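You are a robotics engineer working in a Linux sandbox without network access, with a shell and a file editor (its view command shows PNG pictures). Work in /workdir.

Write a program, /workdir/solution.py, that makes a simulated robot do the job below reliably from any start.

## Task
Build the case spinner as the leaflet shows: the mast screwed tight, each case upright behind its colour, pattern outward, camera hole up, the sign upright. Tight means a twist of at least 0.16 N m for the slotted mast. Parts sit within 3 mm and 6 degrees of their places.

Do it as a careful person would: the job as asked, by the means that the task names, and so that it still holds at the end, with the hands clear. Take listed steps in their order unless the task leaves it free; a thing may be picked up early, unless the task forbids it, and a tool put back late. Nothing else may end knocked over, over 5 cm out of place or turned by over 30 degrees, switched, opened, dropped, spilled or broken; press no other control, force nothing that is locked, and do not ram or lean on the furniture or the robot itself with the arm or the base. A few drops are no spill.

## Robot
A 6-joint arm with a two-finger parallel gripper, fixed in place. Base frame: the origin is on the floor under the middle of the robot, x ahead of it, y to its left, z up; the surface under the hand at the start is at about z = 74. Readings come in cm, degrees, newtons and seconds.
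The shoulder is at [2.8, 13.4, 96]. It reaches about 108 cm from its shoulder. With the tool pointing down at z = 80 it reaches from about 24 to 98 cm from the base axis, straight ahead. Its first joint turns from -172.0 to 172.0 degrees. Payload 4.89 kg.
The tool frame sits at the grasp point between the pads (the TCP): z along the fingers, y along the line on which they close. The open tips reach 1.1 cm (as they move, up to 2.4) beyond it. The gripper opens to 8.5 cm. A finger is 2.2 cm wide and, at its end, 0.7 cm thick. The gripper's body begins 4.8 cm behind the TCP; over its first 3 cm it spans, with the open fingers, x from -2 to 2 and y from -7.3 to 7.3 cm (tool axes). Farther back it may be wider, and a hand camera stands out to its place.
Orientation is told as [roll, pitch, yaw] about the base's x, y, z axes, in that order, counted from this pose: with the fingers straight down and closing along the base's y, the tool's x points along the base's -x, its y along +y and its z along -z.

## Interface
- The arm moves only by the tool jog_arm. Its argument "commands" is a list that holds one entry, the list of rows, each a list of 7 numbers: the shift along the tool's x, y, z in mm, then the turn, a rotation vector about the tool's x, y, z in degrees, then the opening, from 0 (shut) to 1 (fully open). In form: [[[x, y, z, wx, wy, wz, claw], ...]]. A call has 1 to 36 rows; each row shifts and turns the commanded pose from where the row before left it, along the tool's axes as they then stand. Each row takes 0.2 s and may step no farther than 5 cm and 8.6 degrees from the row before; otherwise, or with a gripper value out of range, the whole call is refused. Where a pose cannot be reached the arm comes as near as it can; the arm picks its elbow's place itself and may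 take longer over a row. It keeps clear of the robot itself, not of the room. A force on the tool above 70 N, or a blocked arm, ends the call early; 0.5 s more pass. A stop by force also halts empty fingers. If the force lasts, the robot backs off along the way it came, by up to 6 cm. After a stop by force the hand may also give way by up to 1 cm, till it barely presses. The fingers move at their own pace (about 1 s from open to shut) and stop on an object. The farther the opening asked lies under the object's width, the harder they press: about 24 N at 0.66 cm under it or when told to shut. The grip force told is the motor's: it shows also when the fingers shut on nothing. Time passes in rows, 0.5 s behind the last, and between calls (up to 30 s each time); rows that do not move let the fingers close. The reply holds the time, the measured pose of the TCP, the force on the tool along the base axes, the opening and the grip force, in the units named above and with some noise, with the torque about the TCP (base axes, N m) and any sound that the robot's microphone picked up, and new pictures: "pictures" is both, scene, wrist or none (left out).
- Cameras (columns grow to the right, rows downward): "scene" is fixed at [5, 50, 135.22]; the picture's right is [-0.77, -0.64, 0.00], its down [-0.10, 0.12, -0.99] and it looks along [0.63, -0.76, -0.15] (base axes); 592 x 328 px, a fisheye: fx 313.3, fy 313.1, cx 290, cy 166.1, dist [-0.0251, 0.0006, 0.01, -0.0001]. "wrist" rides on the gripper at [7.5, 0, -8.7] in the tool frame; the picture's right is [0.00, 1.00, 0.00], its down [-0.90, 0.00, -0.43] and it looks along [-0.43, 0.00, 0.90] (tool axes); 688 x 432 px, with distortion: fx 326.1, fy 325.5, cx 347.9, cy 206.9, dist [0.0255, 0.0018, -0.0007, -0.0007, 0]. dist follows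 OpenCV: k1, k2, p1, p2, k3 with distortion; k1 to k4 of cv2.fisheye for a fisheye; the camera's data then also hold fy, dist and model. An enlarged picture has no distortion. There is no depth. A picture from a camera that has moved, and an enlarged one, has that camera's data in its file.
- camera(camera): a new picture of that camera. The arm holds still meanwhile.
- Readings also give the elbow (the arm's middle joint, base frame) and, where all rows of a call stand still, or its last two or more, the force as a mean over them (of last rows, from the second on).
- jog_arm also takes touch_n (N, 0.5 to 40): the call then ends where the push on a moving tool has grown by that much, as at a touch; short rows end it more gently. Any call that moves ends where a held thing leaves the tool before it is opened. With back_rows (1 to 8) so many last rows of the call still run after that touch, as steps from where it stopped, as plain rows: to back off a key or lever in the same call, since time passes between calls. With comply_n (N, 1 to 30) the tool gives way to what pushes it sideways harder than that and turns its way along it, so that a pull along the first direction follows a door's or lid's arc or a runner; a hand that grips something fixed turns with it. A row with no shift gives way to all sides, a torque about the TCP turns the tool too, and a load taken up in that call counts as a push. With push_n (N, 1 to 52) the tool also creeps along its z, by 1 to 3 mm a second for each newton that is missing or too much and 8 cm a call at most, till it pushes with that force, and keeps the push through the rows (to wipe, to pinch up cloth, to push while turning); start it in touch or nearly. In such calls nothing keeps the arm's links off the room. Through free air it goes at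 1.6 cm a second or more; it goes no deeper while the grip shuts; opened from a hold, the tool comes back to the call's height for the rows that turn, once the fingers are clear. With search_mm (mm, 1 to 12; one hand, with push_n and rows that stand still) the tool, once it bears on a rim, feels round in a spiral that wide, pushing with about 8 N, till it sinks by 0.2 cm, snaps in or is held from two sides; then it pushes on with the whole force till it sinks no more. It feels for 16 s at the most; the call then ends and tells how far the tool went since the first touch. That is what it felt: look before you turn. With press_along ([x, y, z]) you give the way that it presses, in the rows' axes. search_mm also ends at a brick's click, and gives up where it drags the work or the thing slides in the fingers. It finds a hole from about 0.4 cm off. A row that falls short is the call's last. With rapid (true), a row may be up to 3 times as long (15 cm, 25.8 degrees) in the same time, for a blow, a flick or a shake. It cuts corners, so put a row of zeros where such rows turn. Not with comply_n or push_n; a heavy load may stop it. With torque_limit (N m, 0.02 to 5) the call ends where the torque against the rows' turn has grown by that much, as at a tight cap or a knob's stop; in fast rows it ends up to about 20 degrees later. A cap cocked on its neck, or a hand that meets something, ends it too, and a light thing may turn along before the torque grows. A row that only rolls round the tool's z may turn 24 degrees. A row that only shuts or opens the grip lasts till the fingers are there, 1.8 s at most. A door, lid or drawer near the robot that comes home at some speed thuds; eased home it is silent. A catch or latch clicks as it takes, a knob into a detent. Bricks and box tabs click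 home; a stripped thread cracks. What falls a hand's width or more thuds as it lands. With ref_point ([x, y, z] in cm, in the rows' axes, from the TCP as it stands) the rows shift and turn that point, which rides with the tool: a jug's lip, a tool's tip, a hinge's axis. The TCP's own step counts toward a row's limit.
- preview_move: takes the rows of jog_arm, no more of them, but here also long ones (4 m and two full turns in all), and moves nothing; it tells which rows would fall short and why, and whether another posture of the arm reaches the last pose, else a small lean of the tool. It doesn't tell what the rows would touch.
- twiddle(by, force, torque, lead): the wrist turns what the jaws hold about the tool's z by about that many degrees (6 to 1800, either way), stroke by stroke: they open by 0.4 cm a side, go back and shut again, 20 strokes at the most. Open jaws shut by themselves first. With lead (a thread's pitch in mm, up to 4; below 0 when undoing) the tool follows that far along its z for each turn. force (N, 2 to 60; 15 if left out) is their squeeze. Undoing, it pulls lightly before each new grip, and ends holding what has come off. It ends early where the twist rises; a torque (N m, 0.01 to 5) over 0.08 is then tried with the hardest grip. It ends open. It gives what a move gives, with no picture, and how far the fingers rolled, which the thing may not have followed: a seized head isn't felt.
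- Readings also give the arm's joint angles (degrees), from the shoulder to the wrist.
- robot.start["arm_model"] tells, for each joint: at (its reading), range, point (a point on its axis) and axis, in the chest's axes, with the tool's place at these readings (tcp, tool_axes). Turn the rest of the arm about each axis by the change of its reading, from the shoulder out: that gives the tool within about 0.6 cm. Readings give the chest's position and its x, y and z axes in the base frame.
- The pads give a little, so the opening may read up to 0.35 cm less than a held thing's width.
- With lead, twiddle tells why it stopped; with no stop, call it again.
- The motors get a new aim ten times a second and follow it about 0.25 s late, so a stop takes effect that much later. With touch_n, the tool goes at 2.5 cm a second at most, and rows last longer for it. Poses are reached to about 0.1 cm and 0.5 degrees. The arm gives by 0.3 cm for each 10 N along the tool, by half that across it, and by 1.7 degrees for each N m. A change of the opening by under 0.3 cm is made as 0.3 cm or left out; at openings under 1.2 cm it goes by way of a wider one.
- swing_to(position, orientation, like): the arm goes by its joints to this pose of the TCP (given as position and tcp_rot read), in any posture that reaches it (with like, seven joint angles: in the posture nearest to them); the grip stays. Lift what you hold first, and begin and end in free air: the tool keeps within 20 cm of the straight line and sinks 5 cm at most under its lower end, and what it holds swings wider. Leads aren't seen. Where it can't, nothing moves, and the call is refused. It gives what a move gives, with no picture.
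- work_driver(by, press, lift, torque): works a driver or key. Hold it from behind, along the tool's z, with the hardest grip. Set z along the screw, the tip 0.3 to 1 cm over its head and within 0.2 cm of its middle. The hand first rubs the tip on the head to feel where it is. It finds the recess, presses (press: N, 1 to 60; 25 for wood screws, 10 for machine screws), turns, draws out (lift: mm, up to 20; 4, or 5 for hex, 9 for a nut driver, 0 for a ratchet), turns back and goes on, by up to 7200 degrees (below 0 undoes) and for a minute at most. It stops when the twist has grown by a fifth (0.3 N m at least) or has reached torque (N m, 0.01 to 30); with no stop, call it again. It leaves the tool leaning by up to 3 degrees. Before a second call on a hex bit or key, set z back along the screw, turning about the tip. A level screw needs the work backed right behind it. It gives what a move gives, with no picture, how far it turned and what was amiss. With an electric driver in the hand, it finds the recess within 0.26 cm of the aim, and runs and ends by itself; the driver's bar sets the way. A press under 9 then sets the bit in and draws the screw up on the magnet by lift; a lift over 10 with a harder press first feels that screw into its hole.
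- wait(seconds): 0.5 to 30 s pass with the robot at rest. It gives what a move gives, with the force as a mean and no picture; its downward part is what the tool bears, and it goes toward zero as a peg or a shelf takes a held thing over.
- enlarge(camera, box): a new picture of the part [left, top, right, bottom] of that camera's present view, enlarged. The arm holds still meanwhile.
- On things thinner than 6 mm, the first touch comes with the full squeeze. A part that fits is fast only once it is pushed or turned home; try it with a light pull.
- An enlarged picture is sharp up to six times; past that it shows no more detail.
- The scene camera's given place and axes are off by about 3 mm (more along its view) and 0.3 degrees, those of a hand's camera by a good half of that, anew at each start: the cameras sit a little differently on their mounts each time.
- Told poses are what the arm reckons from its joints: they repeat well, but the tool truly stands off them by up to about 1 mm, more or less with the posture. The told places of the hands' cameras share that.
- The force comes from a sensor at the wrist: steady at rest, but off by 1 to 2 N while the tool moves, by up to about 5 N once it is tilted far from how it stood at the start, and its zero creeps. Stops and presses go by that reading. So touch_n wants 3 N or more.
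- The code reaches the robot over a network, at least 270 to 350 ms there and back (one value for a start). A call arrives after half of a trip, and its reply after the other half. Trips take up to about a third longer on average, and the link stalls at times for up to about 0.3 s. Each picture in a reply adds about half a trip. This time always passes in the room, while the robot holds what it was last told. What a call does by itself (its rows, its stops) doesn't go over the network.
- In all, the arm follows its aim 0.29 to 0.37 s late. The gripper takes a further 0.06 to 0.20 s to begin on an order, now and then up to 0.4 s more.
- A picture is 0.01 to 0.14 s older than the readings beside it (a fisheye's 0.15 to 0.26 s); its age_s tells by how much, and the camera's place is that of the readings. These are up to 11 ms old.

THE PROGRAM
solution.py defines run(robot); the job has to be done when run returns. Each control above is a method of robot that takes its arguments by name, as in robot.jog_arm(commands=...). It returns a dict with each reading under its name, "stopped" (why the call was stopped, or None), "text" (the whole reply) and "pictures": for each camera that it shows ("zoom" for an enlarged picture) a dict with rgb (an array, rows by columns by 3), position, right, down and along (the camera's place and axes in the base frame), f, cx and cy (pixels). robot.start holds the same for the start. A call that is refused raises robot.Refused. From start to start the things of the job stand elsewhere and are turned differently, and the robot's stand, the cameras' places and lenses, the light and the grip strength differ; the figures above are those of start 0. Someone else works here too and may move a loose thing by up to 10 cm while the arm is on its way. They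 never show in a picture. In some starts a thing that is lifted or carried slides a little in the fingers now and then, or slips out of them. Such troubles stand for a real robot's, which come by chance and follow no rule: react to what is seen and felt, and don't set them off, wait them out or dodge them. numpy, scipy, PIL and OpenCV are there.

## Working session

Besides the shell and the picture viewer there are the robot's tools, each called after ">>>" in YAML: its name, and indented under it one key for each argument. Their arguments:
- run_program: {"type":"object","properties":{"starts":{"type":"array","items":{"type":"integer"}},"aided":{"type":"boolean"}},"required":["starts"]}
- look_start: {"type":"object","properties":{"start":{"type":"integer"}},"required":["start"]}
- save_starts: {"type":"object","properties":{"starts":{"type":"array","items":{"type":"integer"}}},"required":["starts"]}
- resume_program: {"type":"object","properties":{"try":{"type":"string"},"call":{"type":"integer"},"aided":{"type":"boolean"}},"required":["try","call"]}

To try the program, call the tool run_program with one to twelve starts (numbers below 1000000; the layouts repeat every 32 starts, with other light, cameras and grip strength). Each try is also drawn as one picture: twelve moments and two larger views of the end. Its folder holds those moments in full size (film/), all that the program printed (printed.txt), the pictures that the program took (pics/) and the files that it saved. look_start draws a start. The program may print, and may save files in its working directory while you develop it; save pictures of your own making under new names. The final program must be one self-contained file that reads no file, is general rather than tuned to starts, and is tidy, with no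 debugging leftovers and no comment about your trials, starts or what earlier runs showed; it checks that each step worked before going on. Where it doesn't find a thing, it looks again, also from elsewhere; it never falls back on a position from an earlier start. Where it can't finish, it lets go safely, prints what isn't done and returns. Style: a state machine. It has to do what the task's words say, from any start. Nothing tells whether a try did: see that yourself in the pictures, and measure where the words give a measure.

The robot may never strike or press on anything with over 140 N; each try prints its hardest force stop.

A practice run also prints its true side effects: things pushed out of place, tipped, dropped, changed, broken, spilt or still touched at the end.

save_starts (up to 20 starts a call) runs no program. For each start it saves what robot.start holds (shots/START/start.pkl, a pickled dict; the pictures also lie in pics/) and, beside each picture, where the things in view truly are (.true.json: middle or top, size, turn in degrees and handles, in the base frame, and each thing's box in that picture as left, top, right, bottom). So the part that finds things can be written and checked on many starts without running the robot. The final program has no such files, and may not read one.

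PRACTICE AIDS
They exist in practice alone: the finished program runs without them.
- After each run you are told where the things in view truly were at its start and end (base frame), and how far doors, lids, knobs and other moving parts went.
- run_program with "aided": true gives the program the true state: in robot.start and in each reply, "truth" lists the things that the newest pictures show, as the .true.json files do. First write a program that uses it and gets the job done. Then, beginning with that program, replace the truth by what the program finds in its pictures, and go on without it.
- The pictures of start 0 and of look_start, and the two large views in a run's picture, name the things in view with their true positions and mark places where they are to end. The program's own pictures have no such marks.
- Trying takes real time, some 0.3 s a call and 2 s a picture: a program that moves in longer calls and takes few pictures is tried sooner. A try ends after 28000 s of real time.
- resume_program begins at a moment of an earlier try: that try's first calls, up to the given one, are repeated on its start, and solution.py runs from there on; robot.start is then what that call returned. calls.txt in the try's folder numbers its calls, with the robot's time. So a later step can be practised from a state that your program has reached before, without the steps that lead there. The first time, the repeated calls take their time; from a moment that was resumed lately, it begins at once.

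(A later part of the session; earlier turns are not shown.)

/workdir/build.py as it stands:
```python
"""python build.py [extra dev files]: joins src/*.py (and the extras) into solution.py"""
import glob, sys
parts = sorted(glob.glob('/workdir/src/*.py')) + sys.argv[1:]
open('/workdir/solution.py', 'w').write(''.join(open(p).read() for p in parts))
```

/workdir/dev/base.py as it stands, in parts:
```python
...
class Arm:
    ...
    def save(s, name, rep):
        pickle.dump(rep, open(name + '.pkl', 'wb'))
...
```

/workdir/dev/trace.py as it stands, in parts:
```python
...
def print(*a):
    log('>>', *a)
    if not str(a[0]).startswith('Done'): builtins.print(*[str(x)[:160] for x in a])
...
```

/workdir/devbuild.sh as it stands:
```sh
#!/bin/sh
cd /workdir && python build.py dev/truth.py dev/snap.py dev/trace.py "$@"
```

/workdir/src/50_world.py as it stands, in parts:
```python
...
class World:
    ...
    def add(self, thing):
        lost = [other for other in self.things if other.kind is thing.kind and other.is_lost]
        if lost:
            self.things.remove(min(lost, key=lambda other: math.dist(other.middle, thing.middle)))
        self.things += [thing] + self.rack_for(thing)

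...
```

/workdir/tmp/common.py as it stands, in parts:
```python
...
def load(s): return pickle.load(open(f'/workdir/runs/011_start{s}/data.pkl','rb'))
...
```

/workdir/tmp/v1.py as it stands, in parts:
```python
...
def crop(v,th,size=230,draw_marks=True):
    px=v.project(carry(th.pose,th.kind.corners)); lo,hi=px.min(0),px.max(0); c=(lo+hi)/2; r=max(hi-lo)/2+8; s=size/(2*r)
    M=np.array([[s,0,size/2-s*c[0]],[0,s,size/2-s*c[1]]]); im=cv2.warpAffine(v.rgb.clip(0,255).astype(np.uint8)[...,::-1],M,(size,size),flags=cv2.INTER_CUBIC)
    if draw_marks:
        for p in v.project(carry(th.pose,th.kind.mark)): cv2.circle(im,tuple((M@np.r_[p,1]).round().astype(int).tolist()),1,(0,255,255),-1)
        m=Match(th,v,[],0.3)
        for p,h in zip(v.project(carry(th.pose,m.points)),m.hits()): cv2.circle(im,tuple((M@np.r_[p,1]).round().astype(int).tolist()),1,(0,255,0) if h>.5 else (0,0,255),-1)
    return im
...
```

>>> run_program:
  starts: [320,322,323,325,329,333,334,337,341,347,348,350]
  aided: false

```text
start 320: the program ran to its end; ended at 951 s after 362 calls; force stops 0; side effects: none; picture: runs/031_start320/film.png
truly, at the start (base frame, cm): wide bearing ring middle [71.6, 30.5, 75.2], turned 84.0 degrees; small collar middle [62.0, 29.4, 75.2], turned 137.0 degrees; case holder middle [55.3, 1.2, 77.8], turned -18.0 degrees; orange flower case middle [80.8, 36.5, 82.3], turned -90.0 degrees; case holder middle [52.7, -20.6, 77.0], turned 88.0 degrees; green star case middle [80.8, -15.5, 82.3], turned -90.0 degrees; case holder middle [66.0, -3.9, 77.8], turned -54.0 degrees; blue dragon case middle [80.8, 48.5, 82.3], turned -90.0 degrees; case holder middle [67.0, -16.0, 77.8], turned -115.0 degrees; pink dotted case middle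 [80.8, -3.5, 82.3], turned -90.0 degrees; spinner disc middle [57.6, 46.2, 76.1], turned -76.0 degrees; shop sign middle [73.0, -11.5, 77.8], turned -90.0 degrees; slotted mast middle [73.0, 2.5, 82.7], turned -90.0 degrees
truly, at the end (base frame, cm): small collar middle [69.3, 16.5, 79.9], turned 133.0 degrees; case holder middle [68.9, 10.6, 80.3], turned -3.0 degrees; orange flower case middle [63.2, 16.8, 85.8], turned -94.0 degrees; case holder middle [63.5, 16.8, 80.3], turned -94.0 degrees; green star case middle [68.9, 10.3, 85.8], turned -3.0 degrees; case holder middle [75.1, 16.1, 80.3], turned 86.0 degrees; blue dragon case middle [75.4, 16.1, 85.8], turned 86.0 degrees; case holder middle [69.6, 22.3, 80.3], turned 177.0 degrees; pink dotted case middle [69.6, 22.6, 85.8], turned 177.0 degrees; spinner disc middle [69.3, 16.5, 78.2], turned -93.0 degrees; shop sign middle [69.3, 16.5, 97.7], turned -85.0 degrees; slotted mast middle [69.3, 16.5, 88.4], turned -85.0 degrees; spinner work mat middle [69.5, 16.5, 75.6], turned -90.0 degrees; black dummy phone middle [97.3, 21.1, 143.5], turned -92.0 degrees
Done: the ring on the post
Done: the disc on the post
Done: the collar on the post
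Done: the mast on the post
Done: the holder behind green
Done: the holder behind pink
Done: the holder behind blue
Done: the holder behind orange
Done: the green case in its holder
Done: the pink case in its holder
Done: the orange case in its holder
Done: the blue case in its holder
Done: the sign in the slot
The case spinner is built.

start 322: the program ran to its end; ended at 1097 s after 423 calls; force stops 0; side effects: none; picture: runs/031_start322/film.png
truly, at the start (base frame, cm): wide bearing ring middle [61.0, 8.6, 75.2], turned -158.0 degrees; small collar middle [70.4, 17.9, 75.2], turned -69.0 degrees; case holder middle [68.8, -33.4, 77.8], turned -7.0 degrees; orange flower case middle [85.8, 26.5, 82.3], turned -90.0 degrees; case holder middle [61.2, -24.9, 77.8], turned 47.0 degrees; green star case middle [85.8, -25.5, 82.3], turned -90.0 degrees; case holder middle [54.5, -9.3, 74.9], turned 85.0 degrees; blue dragon case middle [85.8, 38.5, 82.3], turned -90.0 degrees; case holder middle [73.1, -21.7, 77.8], turned 89.0 degrees; pink dotted case middle [85.8, -13.5, 82.3], turned -90.0 degrees; spinner disc middle [63.2, 33.7, 76.1], turned 115.0 degrees; shop sign middle [78.0, -21.5, 77.8], turned -90.0 degrees; slotted mast middle [76.6, -5.5, 76.2], turned 174.0 degrees
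truly, at the end (base frame, cm): small collar middle [74.4, 6.4, 79.9], turned -12.0 degrees; case holder middle [74.1, 0.7, 80.3], turned -2.0 degrees; orange flower case middle [80.5, 6.1, 85.8], turned 87.0 degrees; case holder middle [74.6, 12.2, 80.3], turned 177.0 degrees; green star case middle [74.7, 12.6, 85.8], turned 177.0 degrees; case holder middle [68.6, 6.7, 80.3], turned -92.0 degrees; blue dragon case middle [68.2, 6.8, 85.8], turned -92.0 degrees; case holder middle [80.2, 6.2, 80.3], turned 87.0 degrees; pink dotted case middle [74.2, 0.3, 85.8], turned -2.0 degrees; spinner disc middle [74.4, 6.5, 78.2], turned 88.0 degrees; shop sign middle [74.4, 6.4, 97.7], turned 16.0 degrees; slotted mast middle [74.4, 6.5, 88.4], turned -164.0 degrees; spinner foot middle [74.4, 6.5, 78.4], turned -92.0 degrees; spinner work mat middle [74.5, 6.5, 75.6], turned -90.0 degrees; leaflet middle [104.0, 6.5, 87.3], turned -90.0 degrees; small pink argyle case middle [102.3, 1.9, 143.4], turned -92.0 degrees
Done: the ring on the post
Done: the disc on the post
Done: the collar on the post
Done: the mast on the post
Done: the holder behind pink
Done: the holder behind green
Done: the holder behind orange
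Done: the holder behind blue
Done: the pink case in its holder
Done: the orange case in its holder
Done: the green case in its holder
Done: the blue case in its holder
Done: the sign in the slot
The case spinner is built.

start 323: the program ran to its end; ended at 1064 s after 400 calls; force stops 0; side effects: none; picture: runs/031_start323/film.png
truly, at the start (base frame, cm): wide bearing ring middle [50.7, 2.6, 75.2], turned 75.0 degrees; small collar middle [55.5, 24.9, 75.2], turned 58.0 degrees; case holder middle [47.0, -8.2, 77.0], turned -79.0 degrees; orange flower case middle [75.8, 31.5, 82.3], turned -90.0 degrees; case holder middle [53.0, -20.5, 77.8], turned -90.0 degrees; green star case middle [75.8, -20.5, 82.3], turned -90.0 degrees; case holder middle [45.4, -22.6, 77.0], turned 96.0 degrees; blue dragon case middle [75.8, 43.5, 82.3], turned -90.0 degrees; case holder middle [59.4, -21.5, 77.8], turned 41.0 degrees; pink dotted case middle [75.8, -8.5, 82.3], turned -90.0 degrees; spinner disc middle [57.9, 40.5, 76.1], turned 103.0 degrees; shop sign middle [68.0, -16.5, 77.8], turned -90.0 degrees; slotted mast middle [68.3, -3.8, 76.2], turned 112.0 degrees; spinner foot middle [64.5, 11.5, 78.4], turned -90.0 degrees; spinner work mat middle [64.5, 11.5, 75.6], turned -90.0 degrees
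truly, at the end (base frame, cm): small collar middle [64.5, 11.5, 79.9], turned 60.0 degrees; case holder middle [69.5, 8.6, 80.3], turned 60.0 degrees; orange flower case middle [69.8, 8.4, 85.8], turned 60.0 degrees; case holder middle [61.6, 6.5, 80.3], turned -30.0 degrees; green star case middle [67.4, 16.7, 85.8], turned 150.0 degrees; case holder middle [67.4, 16.6, 80.3], turned 150.0 degrees; blue dragon case middle [59.2, 14.6, 85.8], turned -120.0 degrees; case holder middle [59.6, 14.5, 80.3], turned -120.0 degrees; pink dotted case middle [61.5, 6.1, 85.8], turned -30.0 degrees; spinner disc middle [64.5, 11.5, 78.2], turned 60.0 degrees; shop sign middle [64.5, 11.5, 97.7], turned -28.0 degrees; slotted mast middle [64.5, 11.5, 88.4], turned 151.0 degrees; spinner work mat middle [64.5, 11.5, 75.6], turned -90.0 degrees; leaflet middle [94.0, 11.5, 87.3], turned -90.0 degrees; black dummy phone middle [92.3, 16.1, 143.5], turned -92.0 degrees; white dummy phone middle [92.3, 24.7, 143.5], turned -87.0 degrees
Done: the ring on the post
Done: the disc on the post
Done: the collar on the post
Done: the mast on the post
Done: the holder behind green
Done: the holder behind pink
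Done: the holder behind orange
Done: the holder behind blue
Done: the pink case in its holder
Done: the blue case in its holder
Done: the green case in its holder
Done: the orange case in its holder
Done: the sign in the slot
The case spinner is built.

start 325: the program ran to its end; ended at 1031 s after 380 calls; force stops 0; side effects: none; picture: runs/031_start325/film.png
truly, at the start (base frame, cm): wide bearing ring middle [51.1, 26.3, 75.2], turned 77.0 degrees; small collar middle [61.0, 35.0, 75.2], turned -90.0 degrees; case holder middle [44.4, 12.5, 74.9], turned -98.0 degrees; orange flower case middle [75.8, 41.5, 82.3], turned -90.0 degrees; case holder middle [51.4, -15.8, 77.8], turned 81.0 degrees; green star case middle [75.8, -10.5, 82.3], turned -90.0 degrees; case holder middle [46.8, -0.2, 77.0], turned -79.0 degrees; blue dragon case middle [75.8, 53.5, 82.3], turned -90.0 degrees; case holder middle [59.2, -12.9, 77.8], turned -112.0 degrees; pink dotted case middle [75.8, 1.5, 82.3], turned -90.0 degrees; spinner disc middle [56.2, 51.7, 76.1], turned 67.0 degrees; shop sign middle [68.0, -6.5, 77.8], turned -90.0 degrees; slotted mast middle [68.0, 7.5, 82.7], turned -90.0 degrees
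truly, at the end (base frame, cm): small collar middle [64.5, 21.5, 79.9], turned -119.0 degrees; case holder middle [69.4, 24.6, 80.3], turned 122.0 degrees; orange flower case middle [67.7, 16.4, 85.8], turned 33.0 degrees; case holder middle [61.5, 26.4, 80.3], turned -149.0 degrees; green star case middle [69.7, 24.8, 85.8], turned 122.0 degrees; case holder middle [59.6, 18.4, 80.3], turned -58.0 degrees; blue dragon case middle [61.3, 26.7, 85.8], turned -149.0 degrees; case holder middle [67.6, 16.6, 80.3], turned 33.0 degrees; pink dotted case middle [59.5, 18.2, 85.8], turned -58.0 degrees; spinner disc middle [64.5, 21.5, 78.2], turned 32.0 degrees; shop sign middle [64.5, 21.5, 97.7], turned 97.0 degrees; slotted mast middle [64.5, 21.5, 88.4], turned -84.0 degrees; spinner work mat middle [64.5, 21.5, 75.6], turned -90.0 degrees; small pink argyle case middle [92.3, 16.9, 143.4], turned -92.0 degrees
Done: the ring on the post
Done: the disc on the post
Done: the collar on the post
Done: the mast on the post
Done: the holder behind blue
Done: the holder behind orange
Done: the holder behind pink
Done: the holder behind green
Done: the blue case in its holder
Done: the orange case in its holder
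Done: the pink case in its holder
Done: the green case in its holder
Done: the sign in the slot
The case spinner is built.

start 329: the program ran to its end; ended at 1049 s after 404 calls; force stops 0; side effects: none; picture: runs/031_start329/film.png
truly, at the start (base frame, cm): wide bearing ring middle [66.4, 14.5, 75.2], turned 175.0 degrees; small collar middle [80.0, 22.4, 75.2], turned 79.0 degrees; case holder middle [67.8, -17.4, 77.8], turned 125.0 degrees; orange flower case middle [90.8, 31.5, 82.3], turned -90.0 degrees; case holder middle [75.2, -7.5, 77.8], turned -4.0 degrees; green star case middle [90.8, -20.5, 82.3], turned -90.0 degrees; case holder middle [60.8, -16.3, 77.0], turned -90.0 degrees; blue dragon case middle [90.8, 43.5, 82.3], turned -90.0 degrees; case holder middle [78.0, -23.0, 77.8], turned -58.0 degrees; pink dotted case middle [90.8, -8.5, 82.3], turned -90.0 degrees; spinner disc middle [72.8, 41.0, 76.1], turned 55.0 degrees; shop sign middle [83.0, -16.5, 77.8], turned -90.0 degrees; slotted mast middle [83.0, -2.5, 82.7], turned -90.0 degrees; spinner foot middle [79.5, 11.5, 78.4], turned -90.0 degrees; spinner work mat middle [79.5, 11.5, 75.6], turned -90.0 degrees
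truly, at the end (base frame, cm): small collar middle [79.5, 11.5, 79.9], turned 75.0 degrees; case holder middle [76.5, 16.4, 80.3], turned -148.0 degrees; orange flower case middle [82.6, 6.2, 85.8], turned 32.0 degrees; case holder middle [82.5, 6.5, 80.3], turned 32.0 degrees; green star case middle [84.7, 14.7, 85.8], turned 122.0 degrees; case holder middle [84.5, 14.5, 80.3], turned 122.0 degrees; blue dragon case middle [76.4, 16.7, 85.8], turned -148.0 degrees; case holder middle [74.6, 8.5, 80.3], turned -58.0 degrees; pink dotted case middle [74.3, 8.2, 85.8], turned -58.0 degrees; spinner disc middle [79.5, 11.5, 78.2], turned 32.0 degrees; shop sign middle [79.5, 11.5, 97.7], turned -83.0 degrees; slotted mast middle [79.5, 11.5, 88.4], turned -82.0 degrees; spinner work mat middle [79.5, 11.5, 75.6], turned -90.0 degrees; leaflet middle [109.0, 11.5, 87.3], turned -90.0 degrees; black dummy phone middle [107.3, 16.1, 143.5], turned -92.0 degrees; white dummy phone middle [107.3, 24.7, 143.5], turned -87.0 degrees
Done: the ring on the post
Trouble in state TAKE: the collar is not between the fingers
Done: the disc on the post
Done: the collar on the post
Done: the mast on the post
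Done: the holder behind orange
Done: the holder behind pink
Done: the holder behind blue
Done: the holder behind green
Done: the pink case in its holder
Done: the green case in its holder
Done: the blue case in its holder
Done: the orange case in its holder
Done: the sign in the slot
The case spinner is built.

start 333: the program ran to its end; ended at 959 s after 359 calls; force stops 0; side effects: none; picture: runs/031_start333/film.png
truly, at the start (base frame, cm): wide bearing ring middle [50.5, 27.8, 75.2], turned 57.0 degrees; small collar middle [62.0, 28.6, 75.2], turned 43.0 degrees; case holder middle [52.0, 0.6, 77.8], turned 12.0 degrees; orange flower case middle [75.8, 36.5, 82.3], turned -90.0 degrees; case holder middle [55.6, -20.5, 77.8], turned 121.0 degrees; green star case middle [75.8, -15.5, 82.3], turned -90.0 degrees; case holder middle [46.5, 12.8, 77.5], turned 44.0 degrees; blue dragon case middle [75.8, 48.5, 82.3], turned -90.0 degrees; case holder middle [63.6, -11.9, 77.8], turned 92.0 degrees; pink dotted case middle [75.8, -3.5, 82.3], turned -90.0 degrees; spinner disc middle [58.4, 46.7, 76.1], turned -107.0 degrees; shop sign middle [68.0, -11.5, 77.8], turned -90.0 degrees; slotted mast middle [68.0, 2.5, 82.7], turned -90.0 degrees; spinner foot middle [64.5, 16.5, 78.4], turned -90.0 degrees; spinner work mat middle [64.5, 16.5, 75.6], turned -90.0 degrees
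truly, at the end (base frame, cm): small collar middle [64.4, 16.4, 79.9], turned 104.0 degrees; case holder middle [69.3, 13.4, 80.3], turned 58.0 degrees; orange flower case middle [59.2, 19.6, 85.8], turned -122.0 degrees; case holder middle [67.4, 21.4, 80.3], turned 148.0 degrees; green star case middle [61.3, 11.1, 85.8], turned -31.0 degrees; case holder middle [61.4, 11.5, 80.3], turned -31.0 degrees; blue dragon case middle [69.6, 13.2, 85.8], turned 58.0 degrees; case holder middle [59.5, 19.5, 80.3], turned -122.0 degrees; pink dotted case middle [67.6, 21.7, 85.8], turned 148.0 degrees; spinner disc middle [64.4, 16.4, 78.2], turned -121.0 degrees; shop sign middle [64.4, 16.5, 97.7], turned -83.0 degrees; slotted mast middle [64.4, 16.5, 88.4], turned -83.0 degrees; spinner work mat middle [64.5, 16.5, 75.6], turned -90.0 degrees; leaflet middle [94.0, 16.5, 87.3], turned -90.0 degrees; black dummy phone middle [92.3, 21.1, 143.5], turned -92.0 degrees; white dummy phone middle [92.3, 29.7, 143.5], turned -87.0 degrees
Done: the ring on the post
Done: the disc on the post
Done: the collar on the post
Done: the mast on the post
Done: the holder behind pink
Done: the holder behind green
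Done: the holder behind blue
Done: the holder behind orange
Done: the green case in its holder
Done: the orange case in its holder
Done: the pink case in its holder
Done: the blue case in its holder
Done: the sign in the slot
The case spinner is built.

start 334: the program ran to its end; ended at 998 s after 379 calls; force stops 0; side effects: none; picture: runs/031_start334/film.png
truly, at the start (base frame, cm): wide bearing ring middle [78.6, 14.2, 75.2], turned 131.0 degrees; small collar middle [61.0, 25.0, 75.2], turned -90.0 degrees; case holder middle [50.8, -32.6, 74.9], turned 6.0 degrees; orange flower case middle [75.8, 31.5, 82.3], turned -90.0 degrees; case holder middle [49.3, -22.2, 77.8], turned -25.0 degrees; green star case middle [75.8, -20.5, 82.3], turned -90.0 degrees; case holder middle [62.6, -4.4, 77.8], turned 75.0 degrees; blue dragon case middle [75.8, 43.5, 82.3], turned -90.0 degrees; case holder middle [63.4, -15.2, 77.8], turned -62.0 degrees; pink dotted case middle [75.8, -8.5, 82.3], turned -90.0 degrees; spinner disc middle [60.0, 39.5, 76.1], turned -70.0 degrees; shop sign middle [68.0, -16.5, 77.8], turned -90.0 degrees; slotted mast middle [68.0, -2.5, 82.7], turned -90.0 degrees; spinner foot middle [64.5, 11.5, 78.4], turned -90.0 degrees; spinner work mat middle [64.5, 11.5, 75.6], turned -90.0 degrees
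truly, at the end (base frame, cm): case holder middle [70.3, 11.4, 80.3], turned 89.0 degrees; orange flower case middle [58.4, 11.7, 85.8], turned -91.0 degrees; case holder middle [64.4, 5.7, 80.3], turned 0.0 degrees; green star case middle [64.4, 5.3, 85.8], turned 0.0 degrees; case holder middle [64.6, 17.3, 80.3], turned 179.0 degrees; blue dragon case middle [70.6, 11.4, 85.8], turned 89.0 degrees; case holder middle [58.7, 11.6, 80.3], turned -91.0 degrees; pink dotted case middle [64.6, 17.6, 85.8], turned 179.0 degrees; spinner disc middle [64.5, 11.5, 78.2], turned -91.0 degrees; shop sign middle [64.5, 11.5, 97.7], turned -84.0 degrees; slotted mast middle [64.5, 11.5, 88.4], turned -84.0 degrees; spinner foot middle [64.5, 11.5, 78.4], turned -90.0 degrees; spinner work mat middle [64.5, 11.5, 75.6], turned -90.0 degrees; leaflet middle [98.4, 15.1, 87.3], turned -88.0 degrees; black dummy phone middle [92.3, 16.1, 143.5], turned -92.0 degrees; white dummy phone middle [92.3, 24.7, 143.5], turned -87.0 degrees
Done: the ring on the post
Done: the disc on the post
Done: the collar on the post
Done: the mast on the post
Done: the holder behind green
Done: the holder behind orange
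Done: the holder behind pink
Done: the holder behind blue
Done: the green case in its holder
Done: the pink case in its holder
Done: the blue case in its holder
Done: the orange case in its holder
Done: the sign in the slot
The case spinner is built.

start 337: the program ran to its end; ended at 980 s after 361 calls; force stops 0; side effects: none; picture: runs/031_start337/film.png
truly, at the start (base frame, cm): wide bearing ring middle [84.9, 3.4, 75.2], turned -79.0 degrees; small collar middle [66.0, 15.0, 75.2], turned -90.0 degrees; case holder middle [54.9, -23.7, 77.8], turned -2.0 degrees; orange flower case middle [80.8, 21.5, 82.3], turned -90.0 degrees; case holder middle [59.2, -34.9, 77.8], turned -104.0 degrees; green star case middle [80.8, -30.5, 82.3], turned -90.0 degrees; case holder middle [54.4, 5.8, 77.8], turned 153.0 degrees; blue dragon case middle [80.8, 33.5, 82.3], turned -90.0 degrees; case holder middle [68.1, -23.5, 77.8], turned -100.0 degrees; pink dotted case middle [80.8, -18.5, 82.3], turned -90.0 degrees; spinner disc middle [65.0, 29.5, 76.1], turned -70.0 degrees; shop sign middle [73.0, -26.5, 77.8], turned -90.0 degrees; slotted mast middle [73.0, -12.5, 82.7], turned -90.0 degrees; spinner foot middle [69.5, 1.5, 78.4], turned -90.0 degrees; spinner work mat middle [69.5, 1.5, 75.6], turned -90.0 degrees
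truly, at the end (base frame, cm): small collar middle [69.6, 1.5, 79.9], turned -88.0 degrees; case holder middle [69.5, -4.3, 80.3], turned 1.0 degrees; orange flower case middle [63.4, 1.5, 85.8], turned -90.0 degrees; case holder middle [63.8, 1.5, 80.3], turned -90.0 degrees; green star case middle [69.6, -4.6, 85.8], turned 1.0 degrees; case holder middle [69.6, 7.3, 80.3], turned 180.0 degrees; blue dragon case middle [75.6, 1.5, 85.8], turned 90.0 degrees; case holder middle [75.3, 1.5, 80.3], turned 90.0 degrees; pink dotted case middle [69.6, 7.6, 85.8], turned 180.0 degrees; spinner disc middle [69.5, 1.5, 78.2], turned -90.0 degrees; shop sign middle [69.5, 1.6, 97.7], turned -82.0 degrees; slotted mast middle [69.5, 1.5, 88.4], turned -82.0 degrees; spinner work mat middle [69.5, 1.5, 75.6], turned -90.0 degrees; leaflet middle [99.0, 1.5, 87.3], turned -90.0 degrees; black dummy phone middle [97.3, 6.1, 143.5], turned -92.0 degrees; white dummy phone middle [97.3, 14.7, 143.5], turned -87.0 degrees
Done: the ring on the post
Done: the disc on the post
Done: the collar on the post
Done: the mast on the post
Done: the holder behind pink
Done: the holder behind green
Done: the holder behind orange
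Done: the holder behind blue
Done: the green case in its holder
Done: the pink case in its holder
Done: the blue case in its holder
Done: the orange case in its holder
Done: the sign in the slot
The case spinner is built.

start 341: the program ran to its end; ended at 1078 s after 403 calls; force stops 0; side effects: none; picture: runs/031_start341/film.png
truly, at the start (base frame, cm): wide bearing ring middle [51.9, 24.6, 75.2], turned 30.0 degrees; small collar middle [61.0, 30.0, 75.2], turned -90.0 degrees; case holder middle [53.0, 1.3, 77.8], turned -27.0 degrees; orange flower case middle [75.8, 36.5, 82.3], turned -90.0 degrees; case holder middle [49.5, -15.6, 77.8], turned -65.0 degrees; green star case middle [75.8, -15.5, 82.3], turned -90.0 degrees; case holder middle [60.7, -6.6, 77.8], turned -22.0 degrees; blue dragon case middle [75.8, 48.5, 82.3], turned -90.0 degrees; case holder middle [60.6, -18.3, 77.8], turned -11.0 degrees; pink dotted case middle [75.8, -3.5, 82.3], turned -90.0 degrees; spinner disc middle [60.0, 44.5, 76.1], turned -70.0 degrees; shop sign middle [68.0, -11.5, 77.8], turned -90.0 degrees; slotted mast middle [67.3, 4.5, 76.2], turned 30.0 degrees; spinner foot middle [64.5, 16.5, 78.4], turned -90.0 degrees; spinner work mat middle [64.5, 16.5, 75.6], turned -90.0 degrees
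truly, at the end (base frame, cm): small collar middle [64.5, 16.5, 79.9], turned -151.0 degrees; case holder middle [64.3, 10.7, 80.3], turned -1.0 degrees; orange flower case middle [58.4, 16.7, 85.8], turned -92.0 degrees; case holder middle [64.7, 22.2, 80.3], turned 178.0 degrees; green star case middle [64.2, 10.4, 85.8], turned -1.0 degrees; case holder middle [58.7, 16.7, 80.3], turned -92.0 degrees; blue dragon case middle [70.6, 16.3, 85.8], turned 88.0 degrees; case holder middle [70.3, 16.3, 80.3], turned 88.0 degrees; pink dotted case middle [64.7, 22.6, 85.8], turned 178.0 degrees; spinner disc middle [64.5, 16.5, 78.2], turned -92.0 degrees; shop sign middle [64.5, 16.5, 97.7], turned -5.0 degrees; slotted mast middle [64.5, 16.5, 88.4], turned -5.0 degrees; spinner work mat middle [64.5, 16.5, 75.6], turned -90.0 degrees; leaflet middle [94.0, 16.5, 87.3], turned -90.0 degrees
Done: the ring on the post
Done: the disc on the post
Done: the collar on the post
Done: the mast on the post
Done: the holder behind green
Done: the holder behind orange
Done: the holder behind blue
Done: the holder behind pink
Done: the green case in its holder
Done: the pink case in its holder
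Done: the orange case in its holder
Done: the blue case in its holder
Done: the sign in the slot
The case spinner is built.

start 347: the program ran to its end; ended at 1136 s after 420 calls; force stops 0; side effects: none; picture: runs/031_start347/film.png
truly, at the start (base frame, cm): wide bearing ring middle [50.4, 21.7, 75.2], turned 60.0 degrees; small collar middle [57.2, 27.9, 75.2], turned -40.0 degrees; case holder middle [45.0, 5.9, 74.9], turned 90.0 degrees; orange flower case middle [75.8, 36.5, 82.3], turned -90.0 degrees; case holder middle [57.2, 0.6, 77.8], turned 143.0 degrees; green star case middle [75.8, -15.5, 82.3], turned -90.0 degrees; case holder middle [45.8, -9.8, 74.9], turned 89.0 degrees; blue dragon case middle [75.8, 48.5, 82.3], turned -90.0 degrees; case holder middle [63.3, -18.4, 77.8], turned -74.0 degrees; pink dotted case middle [75.8, -3.5, 82.3], turned -90.0 degrees; spinner disc middle [56.9, 45.3, 76.1], turned -169.0 degrees; shop sign middle [68.0, -11.5, 77.8], turned -90.0 degrees; slotted mast middle [68.0, 2.5, 82.7], turned -90.0 degrees
truly, at the end (base frame, cm): small collar middle [64.5, 16.5, 79.9], turned -15.0 degrees; case holder middle [69.4, 13.4, 80.3], turned 58.0 degrees; orange flower case middle [67.7, 21.7, 85.8], turned 148.0 degrees; case holder middle [67.5, 21.4, 80.3], turned 148.0 degrees; green star case middle [59.3, 19.8, 85.8], turned -122.0 degrees; case holder middle [59.6, 19.5, 80.3], turned -122.0 degrees; blue dragon case middle [61.2, 11.3, 85.8], turned -33.0 degrees; case holder middle [61.4, 11.6, 80.3], turned -33.0 degrees; pink dotted case middle [69.7, 13.2, 85.8], turned 58.0 degrees; spinner disc middle [64.5, 16.5, 78.2], turned 148.0 degrees; shop sign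 middle [64.4, 16.5, 97.7], turned -84.0 degrees; slotted mast middle [64.4, 16.5, 88.4], turned -85.0 degrees; spinner work mat middle [64.5, 16.5, 75.6], turned -90.0 degrees; leaflet middle [94.0, 16.5, 87.3], turned -90.0 degrees; black dummy phone middle [92.3, 21.1, 143.5], turned -92.0 degrees; white dummy phone middle [92.3, 29.7, 143.5], turned -87.0 degrees
Done: the ring on the post
Done: the disc on the post
Done: the collar on the post
Done: the mast on the post
Done: the holder behind orange
Done: the holder behind blue
Done: the holder behind pink
Done: the holder behind green
Done: the orange case in its holder
Done: the pink case in its holder
Done: the green case in its holder
Done: the blue case in its holder
Done: the sign in the slot
The case spinner is built.

start 348: the program ran to its end; ended at 1081 s after 403 calls; force stops 0; side effects: none; picture: runs/031_start348/film.png
truly, at the start (base frame, cm): wide bearing ring middle [60.4, 25.4, 75.2], turned -4.0 degrees; small collar middle [67.6, 27.5, 75.2], turned 95.0 degrees; case holder middle [66.4, 4.0, 77.8], turned -165.0 degrees; orange flower case middle [85.8, 36.5, 82.3], turned -90.0 degrees; case holder middle [55.7, 0.4, 77.0], turned 88.0 degrees; green star case middle [85.8, -15.5, 82.3], turned -90.0 degrees; case holder middle [54.4, 15.3, 75.1], turned 54.0 degrees; blue dragon case middle [85.8, 48.5, 82.3], turned -90.0 degrees; case holder middle [73.2, -13.9, 77.8], turned -122.0 degrees; pink dotted case middle [85.8, -3.5, 82.3], turned -90.0 degrees; spinner disc middle [64.6, 42.8, 76.1], turned -180.0 degrees; shop sign middle [78.0, -11.5, 77.8], turned -90.0 degrees; slotted mast middle [75.6, 2.8, 76.2], turned 139.0 degrees
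truly, at the end (base frame, cm): small collar middle [74.4, 16.5, 79.9], turned 121.0 degrees; case holder middle [77.4, 21.4, 80.3], turned 149.0 degrees; orange flower case middle [77.6, 21.7, 85.8], turned 149.0 degrees; case holder middle [71.4, 11.6, 80.3], turned -31.0 degrees; green star case middle [69.1, 19.6, 85.8], turned -122.0 degrees; case holder middle [79.4, 13.6, 80.3], turned 59.0 degrees; blue dragon case middle [71.2, 11.3, 85.8], turned -31.0 degrees; case holder middle [69.4, 19.5, 80.3], turned -122.0 degrees; pink dotted case middle [79.6, 13.4, 85.8], turned 59.0 degrees; spinner disc middle [74.4, 16.5, 78.2], turned 149.0 degrees; shop sign middle [74.5, 16.5, 97.7], turned 14.0 degrees; slotted mast middle [74.4, 16.5, 88.4], turned 14.0 degrees; spinner work mat middle [74.5, 16.5, 75.6], turned -90.0 degrees; leaflet middle [104.0, 16.5, 87.3], turned -90.0 degrees; small pink argyle case middle [102.3, 11.9, 143.4], turned -92.0 degrees
Done: the ring on the post
Done: the disc on the post
Done: the collar on the post
Done: the mast on the post
Done: the holder behind orange
Done: the holder behind blue
Done: the holder behind green
Done: the holder behind pink
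Done: the pink case in its holder
Done: the green case in its holder
Done: the orange case in its holder
Done: the blue case in its holder
Done: the sign in the slot
The case spinner is built.

start 350: the program ran to its end; ended at 1128 s after 433 calls; force stops 0; side effects: none; picture: runs/031_start350/film.png
truly, at the start (base frame, cm): wide bearing ring middle [46.1, 9.6, 75.2], turned -149.0 degrees; small collar middle [56.0, 25.0, 75.2], turned -90.0 degrees; case holder middle [51.5, -34.3, 77.0], turned 12.0 degrees; orange flower case middle [70.8, 31.5, 82.3], turned -90.0 degrees; case holder middle [72.7, -27.5, 77.8], turned -3.0 degrees; green star case middle [70.8, -20.5, 82.3], turned -90.0 degrees; case holder middle [47.6, -9.8, 77.8], turned -123.0 degrees; blue dragon case middle [70.8, 43.5, 82.3], turned -90.0 degrees; case holder middle [55.0, -20.5, 77.8], turned -90.0 degrees; pink dotted case middle [70.8, -8.5, 82.3], turned -90.0 degrees; spinner disc middle [55.0, 39.5, 76.1], turned -70.0 degrees; shop sign middle [63.0, -16.5, 77.8], turned -90.0 degrees; slotted mast middle [63.0, -2.5, 82.7], turned -90.0 degrees; spinner foot middle [59.5, 11.5, 78.4], turned -90.0 degrees; spinner work mat middle [59.5, 11.5, 75.6], turned -90.0 degrees
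truly, at the end (base frame, cm): small collar middle [59.4, 11.5, 79.9], turned -62.0 degrees; case holder middle [65.2, 11.5, 80.3], turned 90.0 degrees; orange flower case middle [53.3, 11.5, 85.8], turned -90.0 degrees; case holder middle [53.6, 11.5, 80.3], turned -90.0 degrees; green star case middle [59.5, 5.4, 85.8], turned 0.0 degrees; case holder middle [59.4, 17.3, 80.3], turned 180.0 degrees; blue dragon case middle [65.5, 11.6, 85.8], turned 90.0 degrees; case holder middle [59.5, 5.7, 80.3], turned 0.0 degrees; pink dotted case middle [59.4, 17.7, 85.8], turned 180.0 degrees; spinner disc middle [59.4, 11.5, 78.2], turned -90.0 degrees; shop sign middle [59.5, 11.5, 97.7], turned -82.0 degrees; slotted mast middle [59.5, 11.5, 88.4], turned -82.0 degrees; spinner work mat middle [59.5, 11.5, 75.6], turned -90.0 degrees; leaflet middle [93.4, 15.7, 87.3], turned -89.0 degrees; black dummy phone middle [87.3, 16.1, 143.5], turned -92.0 degrees; white dummy phone middle [87.3, 24.7, 143.5], turned -87.0 degrees
Done: the ring on the post
Done: the disc on the post
Done: the collar on the post
Done: the mast on the post
Trouble in state CARRY: the holder slipped out of the fingers
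Done: the holder behind pink
Trouble in state CARRY: the holder slipped out of the fingers
Done: the holder behind orange
Done: the holder behind green
Done: the holder behind blue
Done: the pink case in its holder
Done: the orange case in its holder
Done: the green case in its holder
Done: the blue case in its holder
Done: the sign in the slot
The case spinner is built.
```

```bash
cd /workdir && python - <<'E'
import json,glob
for s in list(range(33)):
    out=set()
    for f in glob.glob(f'shots/{s}/**/*.true.json',recursive=True):
        d=json.load(open(f))
        items=d if isinstance(d,list) else d.get('things',d)
        for t in items:
            if t['name'] in('leaflet','spinner foot'): out.add((t['name'],tuple(t.get('middle',t.get('top')))))
    print(s,sorted(out))
E
ls runs/031_start334 runs/031_start334/film; grep -h leaflet runs/*start46/printed.txt runs/*start174/printed.txt | head -3 | cut -c1-200
```

```text
runs/031_start334:
calls.txt
film
film.png
pics
printed.txt
solution.py

runs/031_start334/film:
00_0s.png
01_29s.png
02_83s.png
03_112s.png
04_148s.png
05_193s.png
06_259s.png
07_433s.png
08_537s.png
09_664s.png
10_818s.png
11_998s.pngTraceback (most recent call last):
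  File "<stdin>", line 8, in <module>
TypeError: 'NoneType' object is not iterable
```

View /workdir/runs/031_start334/film.png

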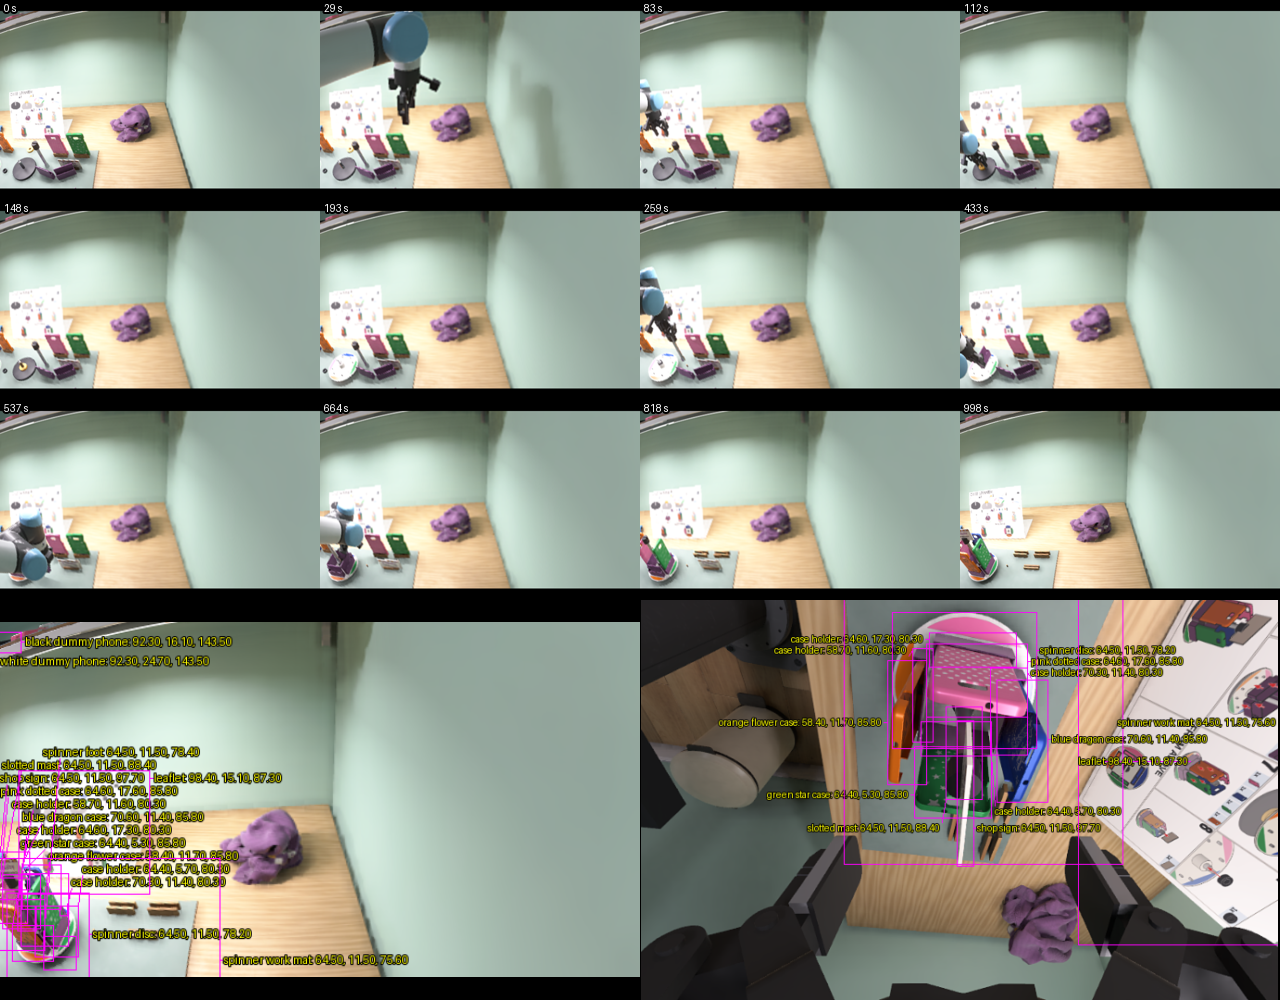

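```bash
cd /workdir && cat > tmp/ends.py <<'E'
import glob,sys,numpy as np
from PIL import Image,ImageDraw
runs=sorted(glob.glob(f'/workdir/runs/{sys.argv[1]}_*'))
W,H=330,330
M=Image.new('RGB',(4*W,H*((len(runs)+3)//4)))
for i,r in enumerate(runs):
    p=sorted(glob.glob(r+'/pics/*wrist.png'))[-2]
    im=Image.open(p).convert('RGB').crop((348-165,0,348+165,330))
    ImageDraw.Draw(im).text((3,3),r.split('/')[-1],fill=(255,255,0))
    M.paste(im,(W*(i%4),H*(i//4)))
M.save('/workdir/tmp/a.png')
E
python tmp/ends.py 031; python - <<'E'
import glob,numpy as np,cv2
for r in ('334','350'):
    f=sorted(glob.glob(f'/workdir/runs/031_start{r}/film/*.png')); a,b=[cv2.imread(x,0).astype(np.float32) for x in (f[0],f[-1])]
    h,w=a.shape; s=np.s_[int(.42*h):int(.62*h),int(.03*w):int(.2*w)]
    print(r,a.shape,cv2.phaseCorrelate(a[s],b[s]))
E
```

```text
334 (400, 640) ((-0.0006465886553073119, -0.005531948472558668), 0.998940849788487)
350 (400, 640) ((0.007568812384995738, -0.0234694998845697), 0.978148199915886)
```

View /workdir/tmp/a.png

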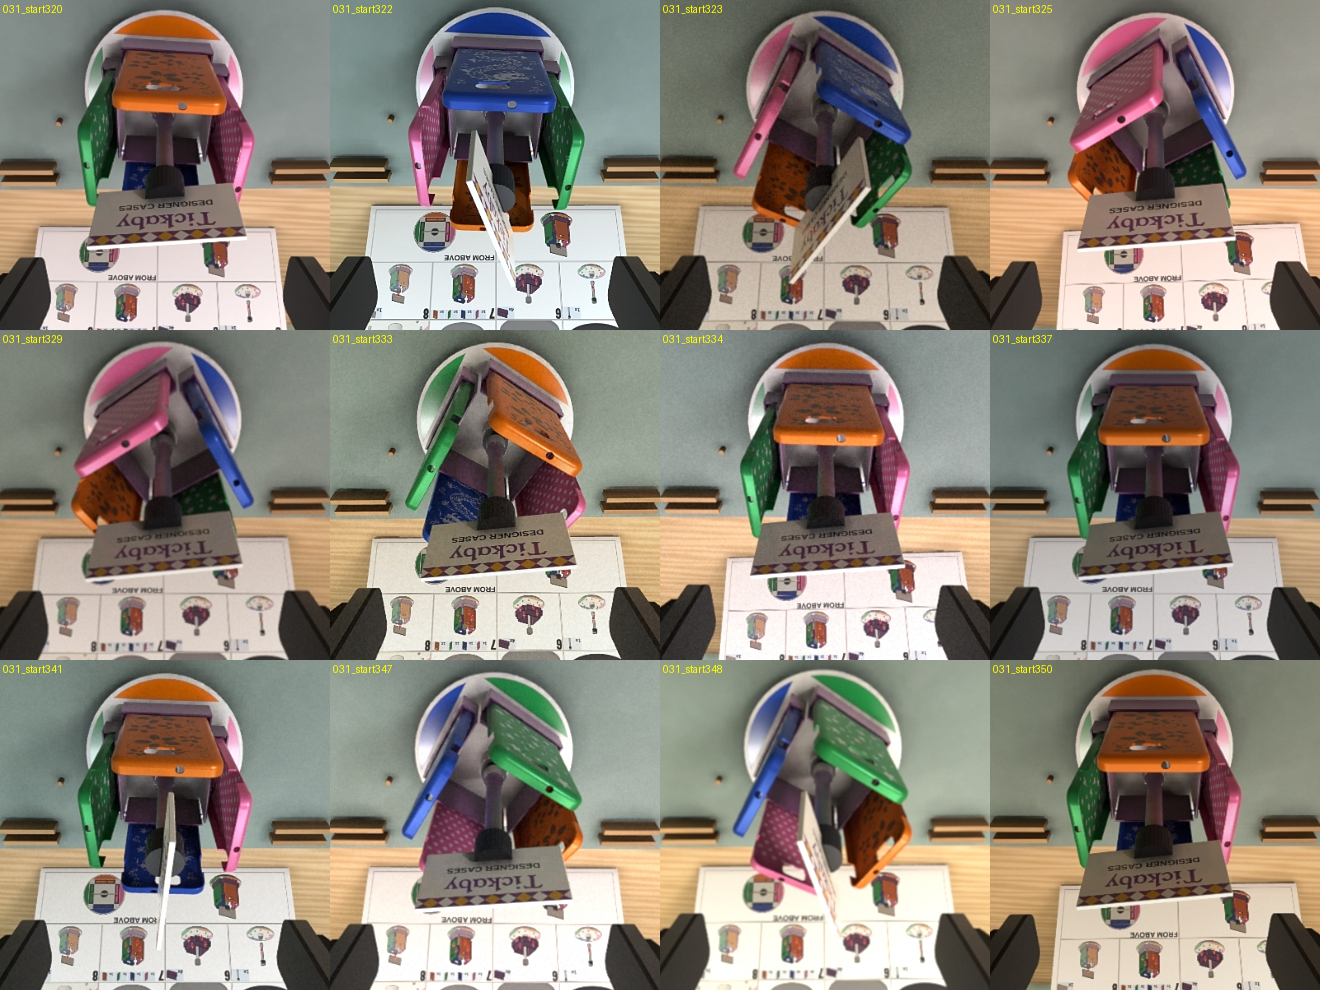

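```bash
cd /workdir && cp solution.py tmp/solution_031.py && cp -r src tmp/src_031 && grep -h -i "twiddle" runs/031_*/calls.txt | cut -c1-220 | head -4; ./devbuild.sh dev/x3.py
```

```text
114 331.5 s twiddle
115 379.8 s twiddle
159 444.5 s twiddle
160 494.2 s twiddle
```

>>> run_program:
  starts: [352,356,359,362]
  aided: true

```text
start 352: the program ran to its end; ended at 378 s after 144 calls; force stops 0; side effects: none; picture: runs/032_start352/film.png
truly, at the start (base frame, cm): wide bearing ring middle [71.6, 30.5, 75.2], turned 84.0 degrees; small collar middle [62.0, 29.4, 75.2], turned 137.0 degrees; case holder middle [55.3, 1.2, 77.8], turned -18.0 degrees; orange flower case middle [80.8, 36.5, 82.3], turned -90.0 degrees; case holder middle [52.7, -20.6, 77.0], turned 88.0 degrees; green star case middle [80.8, -15.5, 82.3], turned -90.0 degrees; case holder middle [66.0, -3.9, 77.8], turned -54.0 degrees; blue dragon case middle [80.8, 48.5, 82.3], turned -90.0 degrees; case holder middle [67.0, -16.0, 77.8], turned -115.0 degrees; pink dotted case middle [80.8, -3.5, 82.3], turned -90.0 degrees; spinner disc middle [57.6, 46.2, 76.1], turned -76.0 degrees; shop sign middle [73.0, -11.5, 77.8], turned -90.0 degrees; slotted mast middle [73.0, 2.5, 82.7], turned -90.0 degrees; spinner foot middle [69.5, 16.5, 78.4], turned -90.0 degrees; spinner work mat middle [69.5, 16.5, 75.6], turned -90.0 degrees
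truly, at the end (base frame, cm): wide bearing ring middle [71.6, 30.5, 75.2], turned 84.0 degrees; small collar middle [62.0, 29.4, 75.2], turned 136.0 degrees; case holder middle [55.3, 1.2, 77.8], turned -18.0 degrees; orange flower case middle [81.1, 36.5, 82.3], turned 90.0 degrees; green star case middle [80.7, -15.5, 82.3], turned -90.0 degrees; case holder middle [66.0, -3.9, 77.8], turned -54.0 degrees; blue dragon case middle [81.1, 48.5, 82.3], turned 90.0 degrees; pink dotted case middle [68.8, 49.6, 75.6], turned 40.0 degrees; spinner disc middle [57.6, 46.2, 76.1], turned -76.0 degrees; blue polishing cloth middle [95.9, 67.4, 75.8], its own corners [[89.9, 74.7, 74.9], [93.7, 66.5, 74.1], [94.6, 61.9, 74.4], [101.2, 75.4, 74.1]], 26% lying open; spinner foot middle [69.5, 16.5, 78.4], turned -90.0 degrees; spinner work mat middle [69.5, 16.5, 75.6], turned -90.0 degrees

start 356: the program ran to its end; ended at 425 s after 153 calls; force stops 0; side effects: designer pink is still touched; picture: runs/032_start356/film.png
truly, at the start (base frame, cm): wide bearing ring middle [50.1, 12.1, 75.2], turned 50.0 degrees; small collar middle [65.0, 28.1, 75.2], turned 17.0 degrees; case holder middle [53.5, 4.6, 77.8], turned -23.0 degrees; orange flower case middle [75.8, 36.5, 82.3], turned -90.0 degrees; case holder middle [51.6, -17.6, 77.8], turned -137.0 degrees; green star case middle [75.8, -15.5, 82.3], turned -90.0 degrees; case holder middle [60.4, -4.9, 77.8], turned 151.0 degrees; blue dragon case middle [75.8, 48.5, 82.3], turned -90.0 degrees; case holder middle [62.5, -18.2, 77.8], turned -136.0 degrees; pink dotted case middle [75.8, -3.5, 82.3], turned -90.0 degrees; spinner disc middle [57.8, 45.9, 76.1], turned -70.0 degrees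; shop sign middle [68.0, -11.5, 77.8], turned -90.0 degrees; slotted mast middle [68.0, 2.5, 82.7], turned -90.0 degrees
truly, at the end (base frame, cm): wide bearing ring middle [50.1, 12.1, 75.2], turned 50.0 degrees; small collar middle [65.0, 28.1, 75.2], turned 17.0 degrees; case holder middle [53.5, 4.6, 77.8], turned -23.0 degrees; orange flower case middle [75.7, 36.5, 82.3], turned -90.0 degrees; case holder middle [51.6, -17.6, 77.8], turned -136.0 degrees; green star case middle [75.7, -15.5, 82.3], turned -90.0 degrees; case holder middle [60.4, -4.9, 77.8], turned 151.0 degrees; blue dragon case middle [75.7, 48.5, 82.3], turned -90.0 degrees; case holder middle [62.5, -18.2, 77.8], turned -136.0 degrees; pink dotted case middle [75.6, 38.1, 97.1], turned 180.0 degrees; spinner disc middle [57.8, 45.9, 76.1], turned -70.0 degrees; shop sign middle [68.0, -11.4, 80.3], turned -163.0 degrees; slotted mast middle [68.0, 2.5, 82.7], turned -90.0 degrees; leaflet middle [94.0, 16.5, 87.3], turned -90.0 degrees; spinner foot middle [64.5, 16.5, 78.4], turned -90.0 degrees; spinner work mat middle [64.5, 16.5, 75.6], turned -90.0 degrees
Trouble in state TAKE: the sign slipped out of the fingers
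Trouble in state TAKE: the fingers met something on their way to the pink case
Trouble in state REACH: the pink case is not where it was
Trouble in state REACH: the orange case is not where it was
Trouble in state REACH: the blue case is not where it was

start 359: the program ran to its end; ended at 304 s after 107 calls; force stops 0; side effects: none; picture: runs/032_start359/film.png
truly, at the start (base frame, cm): wide bearing ring middle [55.5, 7.1, 75.2], turned 83.0 degrees; small collar middle [62.7, 18.4, 75.2], turned -39.0 degrees; case holder middle [58.3, -16.2, 77.8], turned -90.0 degrees; orange flower case middle [80.8, 26.5, 82.3], turned -90.0 degrees; case holder middle [60.4, -31.1, 77.8], turned 75.0 degrees; green star case middle [80.8, -25.5, 82.3], turned -90.0 degrees; case holder middle [65.0, -12.5, 77.8], turned -90.0 degrees; case holder middle [66.3, -22.7, 77.8], turned 8.0 degrees; pink dotted case middle [80.8, -13.5, 82.3], turned -90.0 degrees; spinner disc middle [65.0, 34.5, 76.1], turned -70.0 degrees; shop sign middle [73.0, -21.5, 77.8], turned -90.0 degrees; slotted mast middle [73.0, -7.5, 82.7], turned -90.0 degrees
truly, at the end (base frame, cm): wide bearing ring middle [55.5, 7.1, 75.2], turned 83.0 degrees; small collar middle [62.7, 18.4, 75.2], turned -39.0 degrees; case holder middle [58.3, -16.2, 77.8], turned -90.0 degrees; orange flower case middle [81.1, 26.5, 82.3], turned 90.0 degrees; case holder middle [60.4, -31.1, 77.8], turned 75.0 degrees; green star case middle [80.8, -25.5, 82.3], turned -90.0 degrees; case holder middle [65.0, -12.5, 77.8], turned -90.0 degrees; blue dragon case middle [78.8, 19.4, 81.8], turned 180.0 degrees; case holder middle [66.3, -22.7, 77.8], turned 8.0 degrees; pink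 dotted case middle [68.7, 28.3, 76.7], turned 29.0 degrees; spinner disc middle [65.0, 34.5, 76.1], turned -70.0 degrees; shop sign middle [73.0, -21.5, 77.8], turned -90.0 degrees; slotted mast middle [73.0, -7.5, 82.7], turned -90.0 degrees; spinner foot middle [69.5, 6.5, 78.4], turned -90.0 degrees; spinner work mat middle [69.5, 6.5, 75.6], turned -90.0 degrees; leaflet middle [103.0, 6.8, 87.3], turned -88.0 degrees

start 362: the program ran to its end; ended at 514 s after 187 calls; force stops 0; side effects: none; picture: runs/032_start362/film.png
truly, at the start (base frame, cm): wide bearing ring middle [60.1, 15.4, 75.2], turned -137.0 degrees; small collar middle [71.0, 20.0, 75.2], turned -90.0 degrees; case holder middle [54.6, 10.4, 77.0], turned -90.0 degrees; orange flower case middle [85.8, 26.5, 82.3], turned -90.0 degrees; case holder middle [62.1, -22.6, 77.8], turned -116.0 degrees; green star case middle [85.8, -25.5, 82.3], turned -90.0 degrees; case holder middle [55.2, -8.5, 77.0], turned -106.0 degrees; blue dragon case middle [85.8, 38.5, 82.3], turned -90.0 degrees; case holder middle [70.0, -25.5, 77.8], turned -90.0 degrees; pink dotted case middle [85.8, -13.5, 82.3], turned -90.0 degrees; spinner disc middle [65.0, 36.2, 76.1], turned 20.0 degrees; shop sign middle [78.0, -21.5, 77.8], turned -90.0 degrees; slotted mast middle [78.0, -7.5, 82.7], turned -90.0 degrees
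truly, at the end (base frame, cm): wide bearing ring middle [60.1, 15.4, 75.2], turned -137.0 degrees; small collar middle [71.0, 20.0, 75.2], turned -90.0 degrees; case holder middle [54.6, 10.4, 77.0], turned -90.0 degrees; orange flower case middle [86.3, 26.5, 82.3], turned 90.0 degrees; case holder middle [62.1, -22.6, 77.8], turned -116.0 degrees; green star case middle [85.7, -25.5, 82.3], turned -90.0 degrees; case holder middle [55.2, -8.5, 77.0], turned -106.0 degrees; blue dragon case middle [86.2, 38.5, 82.3], turned 90.0 degrees; case holder middle [70.0, -25.5, 77.8], turned -90.0 degrees; pink dotted case middle [84.0, 5.6, 76.0], turned 2.0 degrees; spinner disc middle [65.0, 36.2, 76.1], turned 20.0 degrees; shop sign middle [65.7, -7.2, 75.0], turned 30.0 degrees; slotted mast middle [78.0, -7.5, 82.7], turned -90.0 degrees; blue polishing cloth middle [100.8, 57.4, 75.8], its own corners [[94.9, 64.7, 74.9], [98.7, 56.5, 74.1], [99.6, 51.9, 74.4], [106.2, 65.4, 74.1]], 26% lying open; spinner foot middle [74.5, 6.5, 78.4], turned -90.0 degrees; spinner work mat middle [74.5, 6.5, 75.6], turned -90.0 degrees
```

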